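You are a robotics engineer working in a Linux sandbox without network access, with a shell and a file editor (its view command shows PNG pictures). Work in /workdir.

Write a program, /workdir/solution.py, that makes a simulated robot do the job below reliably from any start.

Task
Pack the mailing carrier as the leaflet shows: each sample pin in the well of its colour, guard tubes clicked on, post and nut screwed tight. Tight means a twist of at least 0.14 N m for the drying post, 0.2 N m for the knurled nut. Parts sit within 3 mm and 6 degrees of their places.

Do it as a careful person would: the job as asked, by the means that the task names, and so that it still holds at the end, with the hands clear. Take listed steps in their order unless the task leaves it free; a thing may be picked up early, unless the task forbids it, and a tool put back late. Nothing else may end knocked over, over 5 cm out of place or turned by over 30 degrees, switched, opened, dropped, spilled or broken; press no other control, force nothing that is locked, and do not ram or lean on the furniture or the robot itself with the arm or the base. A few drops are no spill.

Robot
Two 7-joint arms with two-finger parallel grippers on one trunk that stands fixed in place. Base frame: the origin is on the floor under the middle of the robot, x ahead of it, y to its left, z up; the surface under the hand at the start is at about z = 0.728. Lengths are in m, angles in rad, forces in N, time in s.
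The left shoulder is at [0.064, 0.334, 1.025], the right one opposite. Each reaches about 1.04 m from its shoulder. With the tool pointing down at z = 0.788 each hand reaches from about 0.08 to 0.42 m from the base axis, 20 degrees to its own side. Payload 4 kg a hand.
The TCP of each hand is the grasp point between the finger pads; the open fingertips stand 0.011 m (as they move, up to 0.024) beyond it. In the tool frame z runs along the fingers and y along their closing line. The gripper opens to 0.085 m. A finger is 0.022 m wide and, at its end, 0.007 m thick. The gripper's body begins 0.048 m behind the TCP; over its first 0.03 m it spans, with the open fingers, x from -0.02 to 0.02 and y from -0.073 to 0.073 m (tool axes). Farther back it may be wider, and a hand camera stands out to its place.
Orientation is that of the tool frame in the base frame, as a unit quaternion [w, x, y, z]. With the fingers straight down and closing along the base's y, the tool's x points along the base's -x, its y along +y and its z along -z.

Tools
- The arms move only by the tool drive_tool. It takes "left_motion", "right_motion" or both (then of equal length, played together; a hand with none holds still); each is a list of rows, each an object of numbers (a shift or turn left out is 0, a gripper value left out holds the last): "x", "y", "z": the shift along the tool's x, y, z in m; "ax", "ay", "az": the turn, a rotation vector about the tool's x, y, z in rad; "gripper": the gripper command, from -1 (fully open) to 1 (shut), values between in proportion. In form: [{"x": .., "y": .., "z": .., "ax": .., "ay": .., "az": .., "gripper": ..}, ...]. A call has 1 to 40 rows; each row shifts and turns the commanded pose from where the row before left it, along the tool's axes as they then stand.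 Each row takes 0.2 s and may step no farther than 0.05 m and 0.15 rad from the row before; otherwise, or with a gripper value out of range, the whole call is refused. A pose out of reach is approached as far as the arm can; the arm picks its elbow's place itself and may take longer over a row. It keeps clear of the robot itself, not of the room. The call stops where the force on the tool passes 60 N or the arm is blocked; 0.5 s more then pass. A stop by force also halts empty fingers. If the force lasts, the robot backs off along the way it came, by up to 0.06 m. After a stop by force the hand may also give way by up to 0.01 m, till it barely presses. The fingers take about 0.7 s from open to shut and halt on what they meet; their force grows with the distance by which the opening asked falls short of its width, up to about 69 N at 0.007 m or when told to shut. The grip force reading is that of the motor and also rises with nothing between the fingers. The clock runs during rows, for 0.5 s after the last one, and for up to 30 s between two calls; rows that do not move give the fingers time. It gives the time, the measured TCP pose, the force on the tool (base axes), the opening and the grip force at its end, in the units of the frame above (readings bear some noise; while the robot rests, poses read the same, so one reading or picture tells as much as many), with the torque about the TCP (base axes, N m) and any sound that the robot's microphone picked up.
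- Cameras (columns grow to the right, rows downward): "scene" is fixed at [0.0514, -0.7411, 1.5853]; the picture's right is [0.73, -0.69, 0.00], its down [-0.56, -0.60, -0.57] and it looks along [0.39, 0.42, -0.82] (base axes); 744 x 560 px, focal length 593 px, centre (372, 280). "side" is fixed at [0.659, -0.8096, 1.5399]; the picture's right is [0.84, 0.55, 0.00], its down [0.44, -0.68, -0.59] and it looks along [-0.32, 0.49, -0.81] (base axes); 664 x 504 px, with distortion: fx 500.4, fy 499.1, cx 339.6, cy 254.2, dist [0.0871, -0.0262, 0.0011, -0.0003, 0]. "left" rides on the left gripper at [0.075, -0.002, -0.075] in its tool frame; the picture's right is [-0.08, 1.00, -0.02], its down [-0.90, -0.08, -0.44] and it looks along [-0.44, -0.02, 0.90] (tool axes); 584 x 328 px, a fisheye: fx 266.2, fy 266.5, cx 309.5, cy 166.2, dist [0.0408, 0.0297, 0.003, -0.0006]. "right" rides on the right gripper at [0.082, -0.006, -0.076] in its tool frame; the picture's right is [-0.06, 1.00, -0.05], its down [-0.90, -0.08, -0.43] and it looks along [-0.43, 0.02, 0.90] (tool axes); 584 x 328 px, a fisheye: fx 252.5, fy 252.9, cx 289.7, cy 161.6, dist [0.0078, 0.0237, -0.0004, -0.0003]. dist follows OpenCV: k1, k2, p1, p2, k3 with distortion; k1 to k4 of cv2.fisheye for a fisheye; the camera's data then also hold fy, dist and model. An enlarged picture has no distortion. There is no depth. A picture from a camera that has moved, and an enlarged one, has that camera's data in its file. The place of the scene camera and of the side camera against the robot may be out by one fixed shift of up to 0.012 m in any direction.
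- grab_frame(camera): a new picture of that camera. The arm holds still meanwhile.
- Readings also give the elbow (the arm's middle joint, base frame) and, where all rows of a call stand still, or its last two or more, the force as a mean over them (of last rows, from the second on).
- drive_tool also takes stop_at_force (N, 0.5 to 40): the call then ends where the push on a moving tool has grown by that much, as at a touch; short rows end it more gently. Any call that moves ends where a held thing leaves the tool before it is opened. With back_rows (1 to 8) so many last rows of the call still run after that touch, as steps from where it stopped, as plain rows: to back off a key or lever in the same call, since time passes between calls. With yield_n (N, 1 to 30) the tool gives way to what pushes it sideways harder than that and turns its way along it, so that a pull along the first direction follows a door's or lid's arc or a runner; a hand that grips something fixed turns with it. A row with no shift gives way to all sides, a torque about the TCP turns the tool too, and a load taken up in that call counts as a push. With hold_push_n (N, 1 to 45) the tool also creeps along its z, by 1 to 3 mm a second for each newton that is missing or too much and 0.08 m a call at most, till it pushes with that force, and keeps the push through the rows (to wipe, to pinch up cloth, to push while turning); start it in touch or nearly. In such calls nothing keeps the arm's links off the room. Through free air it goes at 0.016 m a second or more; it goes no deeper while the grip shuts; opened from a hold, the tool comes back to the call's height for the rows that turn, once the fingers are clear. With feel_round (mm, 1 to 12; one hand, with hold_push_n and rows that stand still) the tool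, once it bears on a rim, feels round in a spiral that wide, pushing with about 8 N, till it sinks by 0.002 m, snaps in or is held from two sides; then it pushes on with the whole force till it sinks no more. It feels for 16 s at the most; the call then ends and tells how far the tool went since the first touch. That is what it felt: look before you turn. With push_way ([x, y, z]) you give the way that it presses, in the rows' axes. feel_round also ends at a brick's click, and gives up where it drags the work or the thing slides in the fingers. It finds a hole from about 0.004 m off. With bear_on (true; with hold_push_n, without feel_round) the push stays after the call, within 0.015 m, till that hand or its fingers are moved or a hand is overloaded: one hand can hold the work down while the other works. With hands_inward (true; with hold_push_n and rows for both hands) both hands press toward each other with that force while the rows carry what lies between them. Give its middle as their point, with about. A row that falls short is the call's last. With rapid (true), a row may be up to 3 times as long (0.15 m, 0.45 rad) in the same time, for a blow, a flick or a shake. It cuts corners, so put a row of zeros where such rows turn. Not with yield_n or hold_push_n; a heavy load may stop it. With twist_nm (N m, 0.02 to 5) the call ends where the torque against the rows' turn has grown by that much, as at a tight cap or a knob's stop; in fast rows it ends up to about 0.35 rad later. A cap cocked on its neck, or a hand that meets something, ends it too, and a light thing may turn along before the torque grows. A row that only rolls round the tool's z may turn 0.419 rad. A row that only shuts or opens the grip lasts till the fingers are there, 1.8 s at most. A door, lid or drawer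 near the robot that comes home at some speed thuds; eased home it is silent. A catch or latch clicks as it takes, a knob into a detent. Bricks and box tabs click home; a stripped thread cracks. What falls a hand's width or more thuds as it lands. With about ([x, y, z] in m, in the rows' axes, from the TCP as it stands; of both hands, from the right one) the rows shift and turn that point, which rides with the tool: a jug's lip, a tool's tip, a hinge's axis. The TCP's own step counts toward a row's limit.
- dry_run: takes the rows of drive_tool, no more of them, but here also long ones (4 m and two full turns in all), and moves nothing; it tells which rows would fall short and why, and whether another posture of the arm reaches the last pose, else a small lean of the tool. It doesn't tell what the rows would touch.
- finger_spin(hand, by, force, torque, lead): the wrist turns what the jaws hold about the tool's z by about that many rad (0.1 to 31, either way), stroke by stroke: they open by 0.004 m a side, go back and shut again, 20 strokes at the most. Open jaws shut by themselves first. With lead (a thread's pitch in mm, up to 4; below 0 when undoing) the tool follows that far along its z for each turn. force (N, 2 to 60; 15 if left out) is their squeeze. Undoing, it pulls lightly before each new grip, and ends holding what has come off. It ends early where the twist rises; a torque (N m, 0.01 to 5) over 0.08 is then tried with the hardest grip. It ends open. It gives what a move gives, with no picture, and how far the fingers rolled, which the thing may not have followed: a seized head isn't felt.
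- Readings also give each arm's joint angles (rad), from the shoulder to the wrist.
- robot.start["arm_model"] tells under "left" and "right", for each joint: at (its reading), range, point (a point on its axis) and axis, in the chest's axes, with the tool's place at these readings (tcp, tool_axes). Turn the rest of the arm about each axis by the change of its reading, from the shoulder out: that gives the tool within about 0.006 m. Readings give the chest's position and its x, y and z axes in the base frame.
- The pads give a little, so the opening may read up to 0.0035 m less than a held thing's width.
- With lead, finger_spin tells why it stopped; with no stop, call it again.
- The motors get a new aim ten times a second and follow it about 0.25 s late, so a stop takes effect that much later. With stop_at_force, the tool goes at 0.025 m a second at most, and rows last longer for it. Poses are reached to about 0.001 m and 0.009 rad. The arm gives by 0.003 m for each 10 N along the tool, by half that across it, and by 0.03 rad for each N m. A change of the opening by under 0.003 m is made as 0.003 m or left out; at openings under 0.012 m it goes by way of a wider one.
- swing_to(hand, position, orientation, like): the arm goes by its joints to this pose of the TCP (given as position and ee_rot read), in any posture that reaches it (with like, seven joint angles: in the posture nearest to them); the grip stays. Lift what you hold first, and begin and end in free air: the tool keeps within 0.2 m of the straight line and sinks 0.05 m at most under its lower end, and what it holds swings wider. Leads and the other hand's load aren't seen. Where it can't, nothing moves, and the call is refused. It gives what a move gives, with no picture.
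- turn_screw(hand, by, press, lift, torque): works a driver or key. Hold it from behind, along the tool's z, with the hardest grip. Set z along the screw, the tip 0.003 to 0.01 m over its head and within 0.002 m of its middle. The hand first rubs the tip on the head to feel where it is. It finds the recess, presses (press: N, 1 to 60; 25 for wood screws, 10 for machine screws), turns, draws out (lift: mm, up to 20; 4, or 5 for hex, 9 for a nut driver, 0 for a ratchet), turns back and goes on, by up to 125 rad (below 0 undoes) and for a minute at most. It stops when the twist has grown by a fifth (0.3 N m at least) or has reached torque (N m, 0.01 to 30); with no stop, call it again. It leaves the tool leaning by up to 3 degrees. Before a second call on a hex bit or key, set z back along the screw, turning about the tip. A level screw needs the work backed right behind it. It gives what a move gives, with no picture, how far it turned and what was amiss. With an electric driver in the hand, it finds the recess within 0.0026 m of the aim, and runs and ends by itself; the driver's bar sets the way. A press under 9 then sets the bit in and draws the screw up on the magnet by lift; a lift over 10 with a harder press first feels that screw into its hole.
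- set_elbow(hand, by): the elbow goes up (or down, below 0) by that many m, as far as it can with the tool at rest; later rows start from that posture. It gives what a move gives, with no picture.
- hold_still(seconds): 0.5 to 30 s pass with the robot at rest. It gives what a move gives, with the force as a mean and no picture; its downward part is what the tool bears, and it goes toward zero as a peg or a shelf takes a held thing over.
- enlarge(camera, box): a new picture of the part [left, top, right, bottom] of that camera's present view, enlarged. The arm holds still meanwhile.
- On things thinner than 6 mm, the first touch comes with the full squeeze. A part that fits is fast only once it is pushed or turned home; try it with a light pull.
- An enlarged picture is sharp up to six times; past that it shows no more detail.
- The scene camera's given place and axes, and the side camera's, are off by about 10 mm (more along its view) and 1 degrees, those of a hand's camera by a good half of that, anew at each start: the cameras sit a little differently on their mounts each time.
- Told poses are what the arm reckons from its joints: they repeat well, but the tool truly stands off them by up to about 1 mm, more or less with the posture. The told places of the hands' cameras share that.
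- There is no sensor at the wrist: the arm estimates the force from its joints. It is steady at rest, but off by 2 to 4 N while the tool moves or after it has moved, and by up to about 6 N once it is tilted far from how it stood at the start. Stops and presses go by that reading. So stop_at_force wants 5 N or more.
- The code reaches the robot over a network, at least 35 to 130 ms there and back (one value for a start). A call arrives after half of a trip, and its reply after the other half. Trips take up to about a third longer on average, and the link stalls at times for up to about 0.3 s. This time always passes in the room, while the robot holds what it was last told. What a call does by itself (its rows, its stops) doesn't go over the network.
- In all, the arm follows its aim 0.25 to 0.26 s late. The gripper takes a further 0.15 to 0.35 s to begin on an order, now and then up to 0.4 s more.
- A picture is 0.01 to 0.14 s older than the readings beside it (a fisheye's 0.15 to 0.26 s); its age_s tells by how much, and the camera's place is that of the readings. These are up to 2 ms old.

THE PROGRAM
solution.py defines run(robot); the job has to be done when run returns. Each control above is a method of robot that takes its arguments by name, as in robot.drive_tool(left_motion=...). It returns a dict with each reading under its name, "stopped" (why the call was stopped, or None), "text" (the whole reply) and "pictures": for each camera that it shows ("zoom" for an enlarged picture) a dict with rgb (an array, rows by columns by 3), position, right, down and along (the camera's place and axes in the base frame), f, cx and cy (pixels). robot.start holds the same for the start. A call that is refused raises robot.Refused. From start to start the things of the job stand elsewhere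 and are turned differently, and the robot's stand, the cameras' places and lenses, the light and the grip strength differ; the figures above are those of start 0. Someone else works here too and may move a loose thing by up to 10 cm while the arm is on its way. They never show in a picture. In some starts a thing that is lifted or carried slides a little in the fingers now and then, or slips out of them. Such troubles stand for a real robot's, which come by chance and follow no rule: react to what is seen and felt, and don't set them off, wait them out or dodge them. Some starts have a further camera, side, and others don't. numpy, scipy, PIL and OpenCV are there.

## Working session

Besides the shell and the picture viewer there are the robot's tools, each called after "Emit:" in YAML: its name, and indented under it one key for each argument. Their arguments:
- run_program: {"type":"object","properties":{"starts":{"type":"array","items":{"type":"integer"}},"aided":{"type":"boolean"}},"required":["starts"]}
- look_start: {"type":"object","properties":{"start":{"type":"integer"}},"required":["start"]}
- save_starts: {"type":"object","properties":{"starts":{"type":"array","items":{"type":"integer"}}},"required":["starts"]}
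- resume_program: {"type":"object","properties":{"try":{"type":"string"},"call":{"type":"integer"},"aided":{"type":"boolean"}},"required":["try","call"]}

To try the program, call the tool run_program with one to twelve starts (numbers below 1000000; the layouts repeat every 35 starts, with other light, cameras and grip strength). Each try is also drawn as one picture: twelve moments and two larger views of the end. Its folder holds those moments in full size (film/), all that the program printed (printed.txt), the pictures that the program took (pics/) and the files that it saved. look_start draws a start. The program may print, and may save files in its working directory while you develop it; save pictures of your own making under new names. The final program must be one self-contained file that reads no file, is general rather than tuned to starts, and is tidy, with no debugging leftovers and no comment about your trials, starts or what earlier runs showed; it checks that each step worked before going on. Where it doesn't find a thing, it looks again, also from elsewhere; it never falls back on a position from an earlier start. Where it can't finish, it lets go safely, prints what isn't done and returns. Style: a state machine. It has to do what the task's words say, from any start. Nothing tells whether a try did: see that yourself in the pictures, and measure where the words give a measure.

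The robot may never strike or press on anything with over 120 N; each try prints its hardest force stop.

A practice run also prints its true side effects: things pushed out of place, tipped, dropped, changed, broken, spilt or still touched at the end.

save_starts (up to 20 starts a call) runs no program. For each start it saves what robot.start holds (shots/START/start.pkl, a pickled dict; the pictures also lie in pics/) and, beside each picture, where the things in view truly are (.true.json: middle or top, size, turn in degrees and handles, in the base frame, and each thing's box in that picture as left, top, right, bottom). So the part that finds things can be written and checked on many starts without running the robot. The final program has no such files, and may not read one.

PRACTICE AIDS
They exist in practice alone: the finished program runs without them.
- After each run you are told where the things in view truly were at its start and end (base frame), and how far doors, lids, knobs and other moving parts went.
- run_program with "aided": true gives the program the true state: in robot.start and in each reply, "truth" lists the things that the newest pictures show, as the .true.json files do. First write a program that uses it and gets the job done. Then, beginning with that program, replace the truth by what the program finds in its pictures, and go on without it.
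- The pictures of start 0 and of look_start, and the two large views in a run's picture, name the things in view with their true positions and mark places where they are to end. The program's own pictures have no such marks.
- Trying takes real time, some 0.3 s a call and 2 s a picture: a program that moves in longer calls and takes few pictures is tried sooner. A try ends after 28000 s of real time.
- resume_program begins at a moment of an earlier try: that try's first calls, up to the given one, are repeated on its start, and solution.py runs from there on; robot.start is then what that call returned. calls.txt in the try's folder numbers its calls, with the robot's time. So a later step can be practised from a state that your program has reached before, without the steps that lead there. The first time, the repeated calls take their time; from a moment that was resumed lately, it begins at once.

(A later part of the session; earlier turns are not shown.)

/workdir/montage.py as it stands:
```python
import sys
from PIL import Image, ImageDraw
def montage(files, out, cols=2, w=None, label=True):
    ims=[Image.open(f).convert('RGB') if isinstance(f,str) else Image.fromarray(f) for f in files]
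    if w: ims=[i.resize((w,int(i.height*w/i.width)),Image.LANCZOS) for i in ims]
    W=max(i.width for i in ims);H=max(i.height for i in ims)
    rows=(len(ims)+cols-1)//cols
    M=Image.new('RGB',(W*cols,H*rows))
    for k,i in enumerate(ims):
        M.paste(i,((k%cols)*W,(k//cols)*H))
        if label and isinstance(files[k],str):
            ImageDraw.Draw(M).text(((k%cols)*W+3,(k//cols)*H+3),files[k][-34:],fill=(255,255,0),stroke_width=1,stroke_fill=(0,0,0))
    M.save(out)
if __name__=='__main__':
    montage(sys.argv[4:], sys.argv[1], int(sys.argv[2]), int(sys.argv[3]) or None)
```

```bash
cd /workdir && cat src/75_survey.py; cat dev.py | head -60
```

```text
# ---------------------------------------------------------------------------------------------
# Keeping track of the loose parts
# ---------------------------------------------------------------------------------------------

class Survey:
    """Looks for the loose parts and maps the table round them."""

    HEIGHT, PITCH, TILE = 0.43, 0.23, 0.085

    def __init__(self, cell, shapes, hues, steps):
        self.cell, self.shapes, self.hues, self.steps = cell, shapes, hues, steps
        self.edges, self.eyes = np.empty((2, 0, 3))
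        self.sheet, self.along = np.empty((0, 3)), np.array([0.0, 1.0, 0.0])
        self.mapped = []
        self.fallen = set()

    def shortfall(self, sort):
        return (sum(step.sort == sort for step in self.steps)
                - sum(part.sort == sort for part in self.cell.parts if part.support))

    def missing(self):
        return sum(max(self.shortfall(sort), 0) for sort in {step.sort for step in self.steps})

    def identify(self, arm, picture, kind, fit):
        """The part that a fit stands for, or None if its outline or colour is not that kind's."""
        if fit.support < (0.52 if kind == "tube" else 0.6) or fit.shown < 0.35:
            return None
        shape = self.shapes[kind]
        hue, saturation = tint(picture, shape, fit.pose, shape.skin)
        own_hue, palest, deepest = COLOURS[kind]
        if not palest <= saturation <= deepest or (own_hue is not None and hue_gap(hue, own_hue) > 20):
            return None
        well = int(hue_gap(hue, self.hues[arm]).argmin()) if kind == "pin" else None
        return Part(kind, shape, fit.pose, well, fit.support)

    def examine(self, arm, picture, part):
        """A known part as the picture shows it, or None if it is not there."""
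        fit = fit_resting(picture, part.shape, part.pose, thorough=True, screens=[self.cell.carrier])
        return self.identify(arm, picture, part.kind, fit)

    def stances(self, kind):
        """How parts of that kind may rest: as they were laid out or, once one has fallen, in any way."""
        if kind not in self.fallen:
            return [LYING if kind == "tube" else STANDING]
        return [STANDING, LYING] + [UPSIDE_DOWN] * (kind in ("tube", "nut"))

    def discover(self, arm, picture, kind, centre, half):
        """The parts of that kind that rest in the square round centre."""
        shape, sheet, carrier = self.shapes[kind], cKDTree(self.sheet), self.cell.carrier
        ground = flat(centre) + UP * (self.cell.table + (0.012 if kind == "post" else 0.004))
        for turns in self.stances(kind):
            measure = fit_lying_tube if kind == "tube" and turns is LYING else fit_resting
            for _, guess in likely_poses(picture, shape, turns, ground, half)[:25]:
                sight = np.linspace(guess.outward(shape.middle), picture.camera.p, 80)
                if (sheet.query(sight)[0].min() > 8 * MM and not carrier.envelops(sight, 0.0).any()
                        and not carrier.overlaps(Part(kind, shape, guess))):
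                    fit = measure(picture, shape, guess)
                    if fit and fit.shown > 0.6:
                        yield self.identify(arm, picture, kind, fit)

    def confirm(self, arm, part):
        """Measures a part from close by. Returns what stands in its place, or None."""
        picture = arm.look(part.middle, part.shape.reach + 0.02)
        finds = [self.examine(arm, picture, part)]
        if picture and not (finds[0] and finds[0].support > 0.75):
            finds += self.discover(arm, picture, part.kind, part.middle, 0.025)
        found, part.support = max(filter(None, finds), key=lambda find: find.support, default=None), 0.0
        if found:
            self.cell.parts = [other for other in self.cell.parts
                               if other is not part and not found.overlaps(other)] + [found]
        return found

    def in_plain_view(self, picture, part):
        points = part.skin[::7]
        shown = picture.shows(points)
        for other in (self.cell.carrier, *self.cell.parts) if shown.any() else ():
            if other is not part and other.support:
                shown &= ~other.hides(points, picture.camera.p)
        return shown.mean() > 0.9

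    def scan(self, arm, centre, half):
        """Looks at the square round centre, and brings the list of parts up to date."""
        picture = arm.look(flat(centre) + UP * (self.cell.table + 0.02), 1.25 * half + 0.015)
        if picture is None:
            return
        known = [part for part in self.cell.parts
                 if np.abs(flat(part.middle - centre)).max() < half - 0.01 and self.in_plain_view(picture, part)]
        finds = [self.examine(arm, picture, part) for part in known]
        for kind in {step.kind for step in self.steps}:
            finds += self.discover(arm, picture, kind, centre, half)
        for part in known:
            part.support = 0.0
        for find in sorted(filter(None, finds), key=lambda find: -find.support):
            self.note(find, picture.camera.p)
        self.cell.parts = [part for part in self.cell.parts if part.support or self.shortfall(part.sort) > 0]
        self.redraw()

    def note(self, find, eye):
        """Enters a find, unless a better one in its place or on its line of sight explains what was seen."""
        sight = find.middle + unit(eye - find.middle) * np.arange(-0.12, 0.12, 0.003)[:, None]
        parts = self.cell.parts
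        twins = [part for part in parts if part.kind == find.kind and length(part.middle - find.middle) < 0.016]
        clashing = [part for part in parts if part.overlaps(find)]
        in_line = [part for part in parts if part.kind != "cover" and part.envelops(sight, -1 * MM).any()]
        if all(rival.support < find.support for rival in twins or clashing + in_line):
            for part in clashing:
                part.support = 0.0
            self.cell.parts = [part for part in parts if part not in twins] + [find]

    def redraw(self):
        """Makes the map of the clutter: all edges that are no part's, and the whole leaflet."""
        for part in (self.cell.carrier, *self.cell.parts):
            levels = np.linspace(part.skin[:, 2].min(), part.skin[:, 2].max(), 9)[:, None, None]
            sights = on_level(self.eyes, self.edges, levels)
            foreign = ~part.envelops(sights, 5 * MM).any(axis=0)
            self.edges, self.eyes = self.edges[foreign], self.eyes[foreign]
        self.cell.clutter = np.vstack([self.edges[self.edges[:, 2] > self.cell.table + 4 * MM], self.sheet])

    def map_from(self, arm, centre, half):
        """Takes two small steps aside, and adds to the map what the three views show."""
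        pictures, home = [arm.look(centre, half)], arm.aim
        for side in (-30 * DEG, 30 * DEG):
            arm.move(home.shifted(0.07 * heading(azimuth_of(arm.chain.shoulder - home.p) + side)))
            pictures.append(arm.look(centre, half))
        if all(pictures):
            points = relief(pictures, centre, half)
            self.edges = np.vstack([self.edges, points])
            self.eyes = np.vstack([self.eyes, np.broadcast_to(pictures[0].camera.p, points.shape)])
            self.redraw()
            self.sheet, self.along = leaflet_sheet(self.edges, self.cell.table) or (self.sheet, self.along)
            self.redraw()

    def stations(self, centre, shift):
        """Places in front of the leaflet to look down on, nearest to centre first."""
        ahead = np.cross(self.along, UP) * np.sign(self.along[1])
        base = flat(self.cell.carrier.pose.p) + UP * self.cell.table
        places = [base + self.PITCH * ((across + shift) * self.along + (row + shift) * ahead)
                  for across in range(-2, 3) for row in (0, -1, -2)]
        return sorted((place for place in places if place[0] > 0.12),
                      key=lambda place: np.hypot((place - centre) @ self.along, 1.5 * (place - centre) @ ahead))

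    def agenda(self):
        """Where to look for what is missing: where it was last seen, then farther and farther off."""
        leads = [part.middle for part in self.cell.parts if not part.support]
        centre = leads[0] if leads else self.cell.carrier.pose.p - [0.08, 0, 0]
        return [*leads, *self.stations(centre, 0.0), *self.stations(centre, 0.5)]

    def visit(self, place):
        """Looks over the wide ground round place, and maps it if that is not yet done."""
        place = flat(place) + UP * self.cell.table
        arm = self.cell.look_down(place, self.HEIGHT)
        if arm:
            for corner in heading(around(4) + 45 * DEG):
                self.scan(arm, place + corner * self.TILE * np.sqrt(2), self.TILE + 0.01)
            if not near_any(place, self.mapped, 0.17):
                self.map_from(arm, place, 0.24)
                self.mapped.append(place)

    def inspect(self, place, arm):
        """Looks closely at the ground round place, with that arm if it can."""
        if not near_any(place, self.mapped, 0.17):
            self.visit(place)
        arm = self.cell.look_down(flat(place) + UP * self.cell.table, 0.3, arm)
        if arm:
            self.scan(arm, place, 0.09)


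import glob, pickle, sys, time
for _f in sorted(glob.glob('/workdir/src/*.py')): exec(compile(open(_f).read(), _f, 'exec'))
from montage import montage
np.set_printoptions(precision=3,suppress=True,linewidth=200)
def draw(pic, items, text='', up=1):
    im=cv2.resize((255*(pic.rgb/255.)**0.7).astype(np.uint8),None,fx=up,fy=up,interpolation=cv2.INTER_CUBIC)
    for shape,pose in items:
        fin=max(0.3*MM/pic.pixel_size(pose.p),1.5)
        m=match_edges(pic,shape,pose,(),fin)
        if m is None: continue
        for u,o,d in zip(pic.pixels(m[0]),m[2],m[3]):
            cv2.circle(im,tuple(np.round(((u+.5)*up-.5)*16).astype(int).tolist()),14,(0,255,0) if d>0 and abs(o)<0.6 else (255,0,255),-1,cv2.LINE_AA,4)
    cv2.putText(im,text,(5,24),0,0.8,(0,0,0),4); cv2.putText(im,text,(5,24),0,0.8,(255,255,0),2)
    return im
from PIL import Image
import os
def load(run):
    if isinstance(run,int): run='/workdir/runs/'+('006_start1' if run==1 else f'007_start{run}')
    P,extra=pickle.load(open(run+'/pics.pkl','rb'))
    files=sorted(glob.glob(run+'/pics/*_zoom.png'),key=lambda f:int(os.path.basename(f).split('_')[0]))
    out=[]
    for m in P:
        if m['n']>len(files): break
        d=dict(m['data']); d['rgb']=np.array(Image.open(files[m['n']-1]).convert('RGB'))
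        cam,tool=Pose(*m['cam']),Pose(*m['tool'])
        pic=Picture(d,cam,tool,hand_boxes(m['opening'],tool.inward(cam.p))[:9]); pic.meta=m; pic.n=m['n']; pic.file=files[m['n']-1]
        out.append(pic)
    return out,extra
def draw_map(x, size=520):
    B=x['base'][0]; im=np.zeros((size,size,3),np.uint8); k=size*1.0
    uv=lambda p:(int(size*.43-(p[1]-B[1])*k),int(size*.5-(p[0]-B[0])*k))
    for p in x['sheet']: cv2.circle(im,uv(p),0,(120,0,120),-1)
    pts=x['edges']
    for p in pts[np.argsort(pts[:,2])]:
        h=(p[2]-B[2])*1e3
        col=(60,60,60) if h<-8 else (160,160,160) if h<4 else (0,120,255) if h<12.5 else (0,255,255) if h<22 else (0,255,0) if h<50 else (255,255,0) if h<120 else (255,120,0) if h<200 else (255,0,0)
        cv2.circle(im,uv(p),1,col,-1)
    for kind,well,p,R in x['parts']+[('base',None,*x['base'])]:
        sh=SHAPES.get(kind,SHAPES['pin']).scaled(x['scale'])
        cv2.polylines(im,[cv2.convexHull(np.array([uv(q) for q in Pose(p,R).outward(sh.skin)]))],True,(255,255,255),1)
        cv2.putText(im,kind[0]+('' if well is None else str(well)),uv(p+[0,-.018,0]),0,.4,(255,150,150),1)
    return im
```

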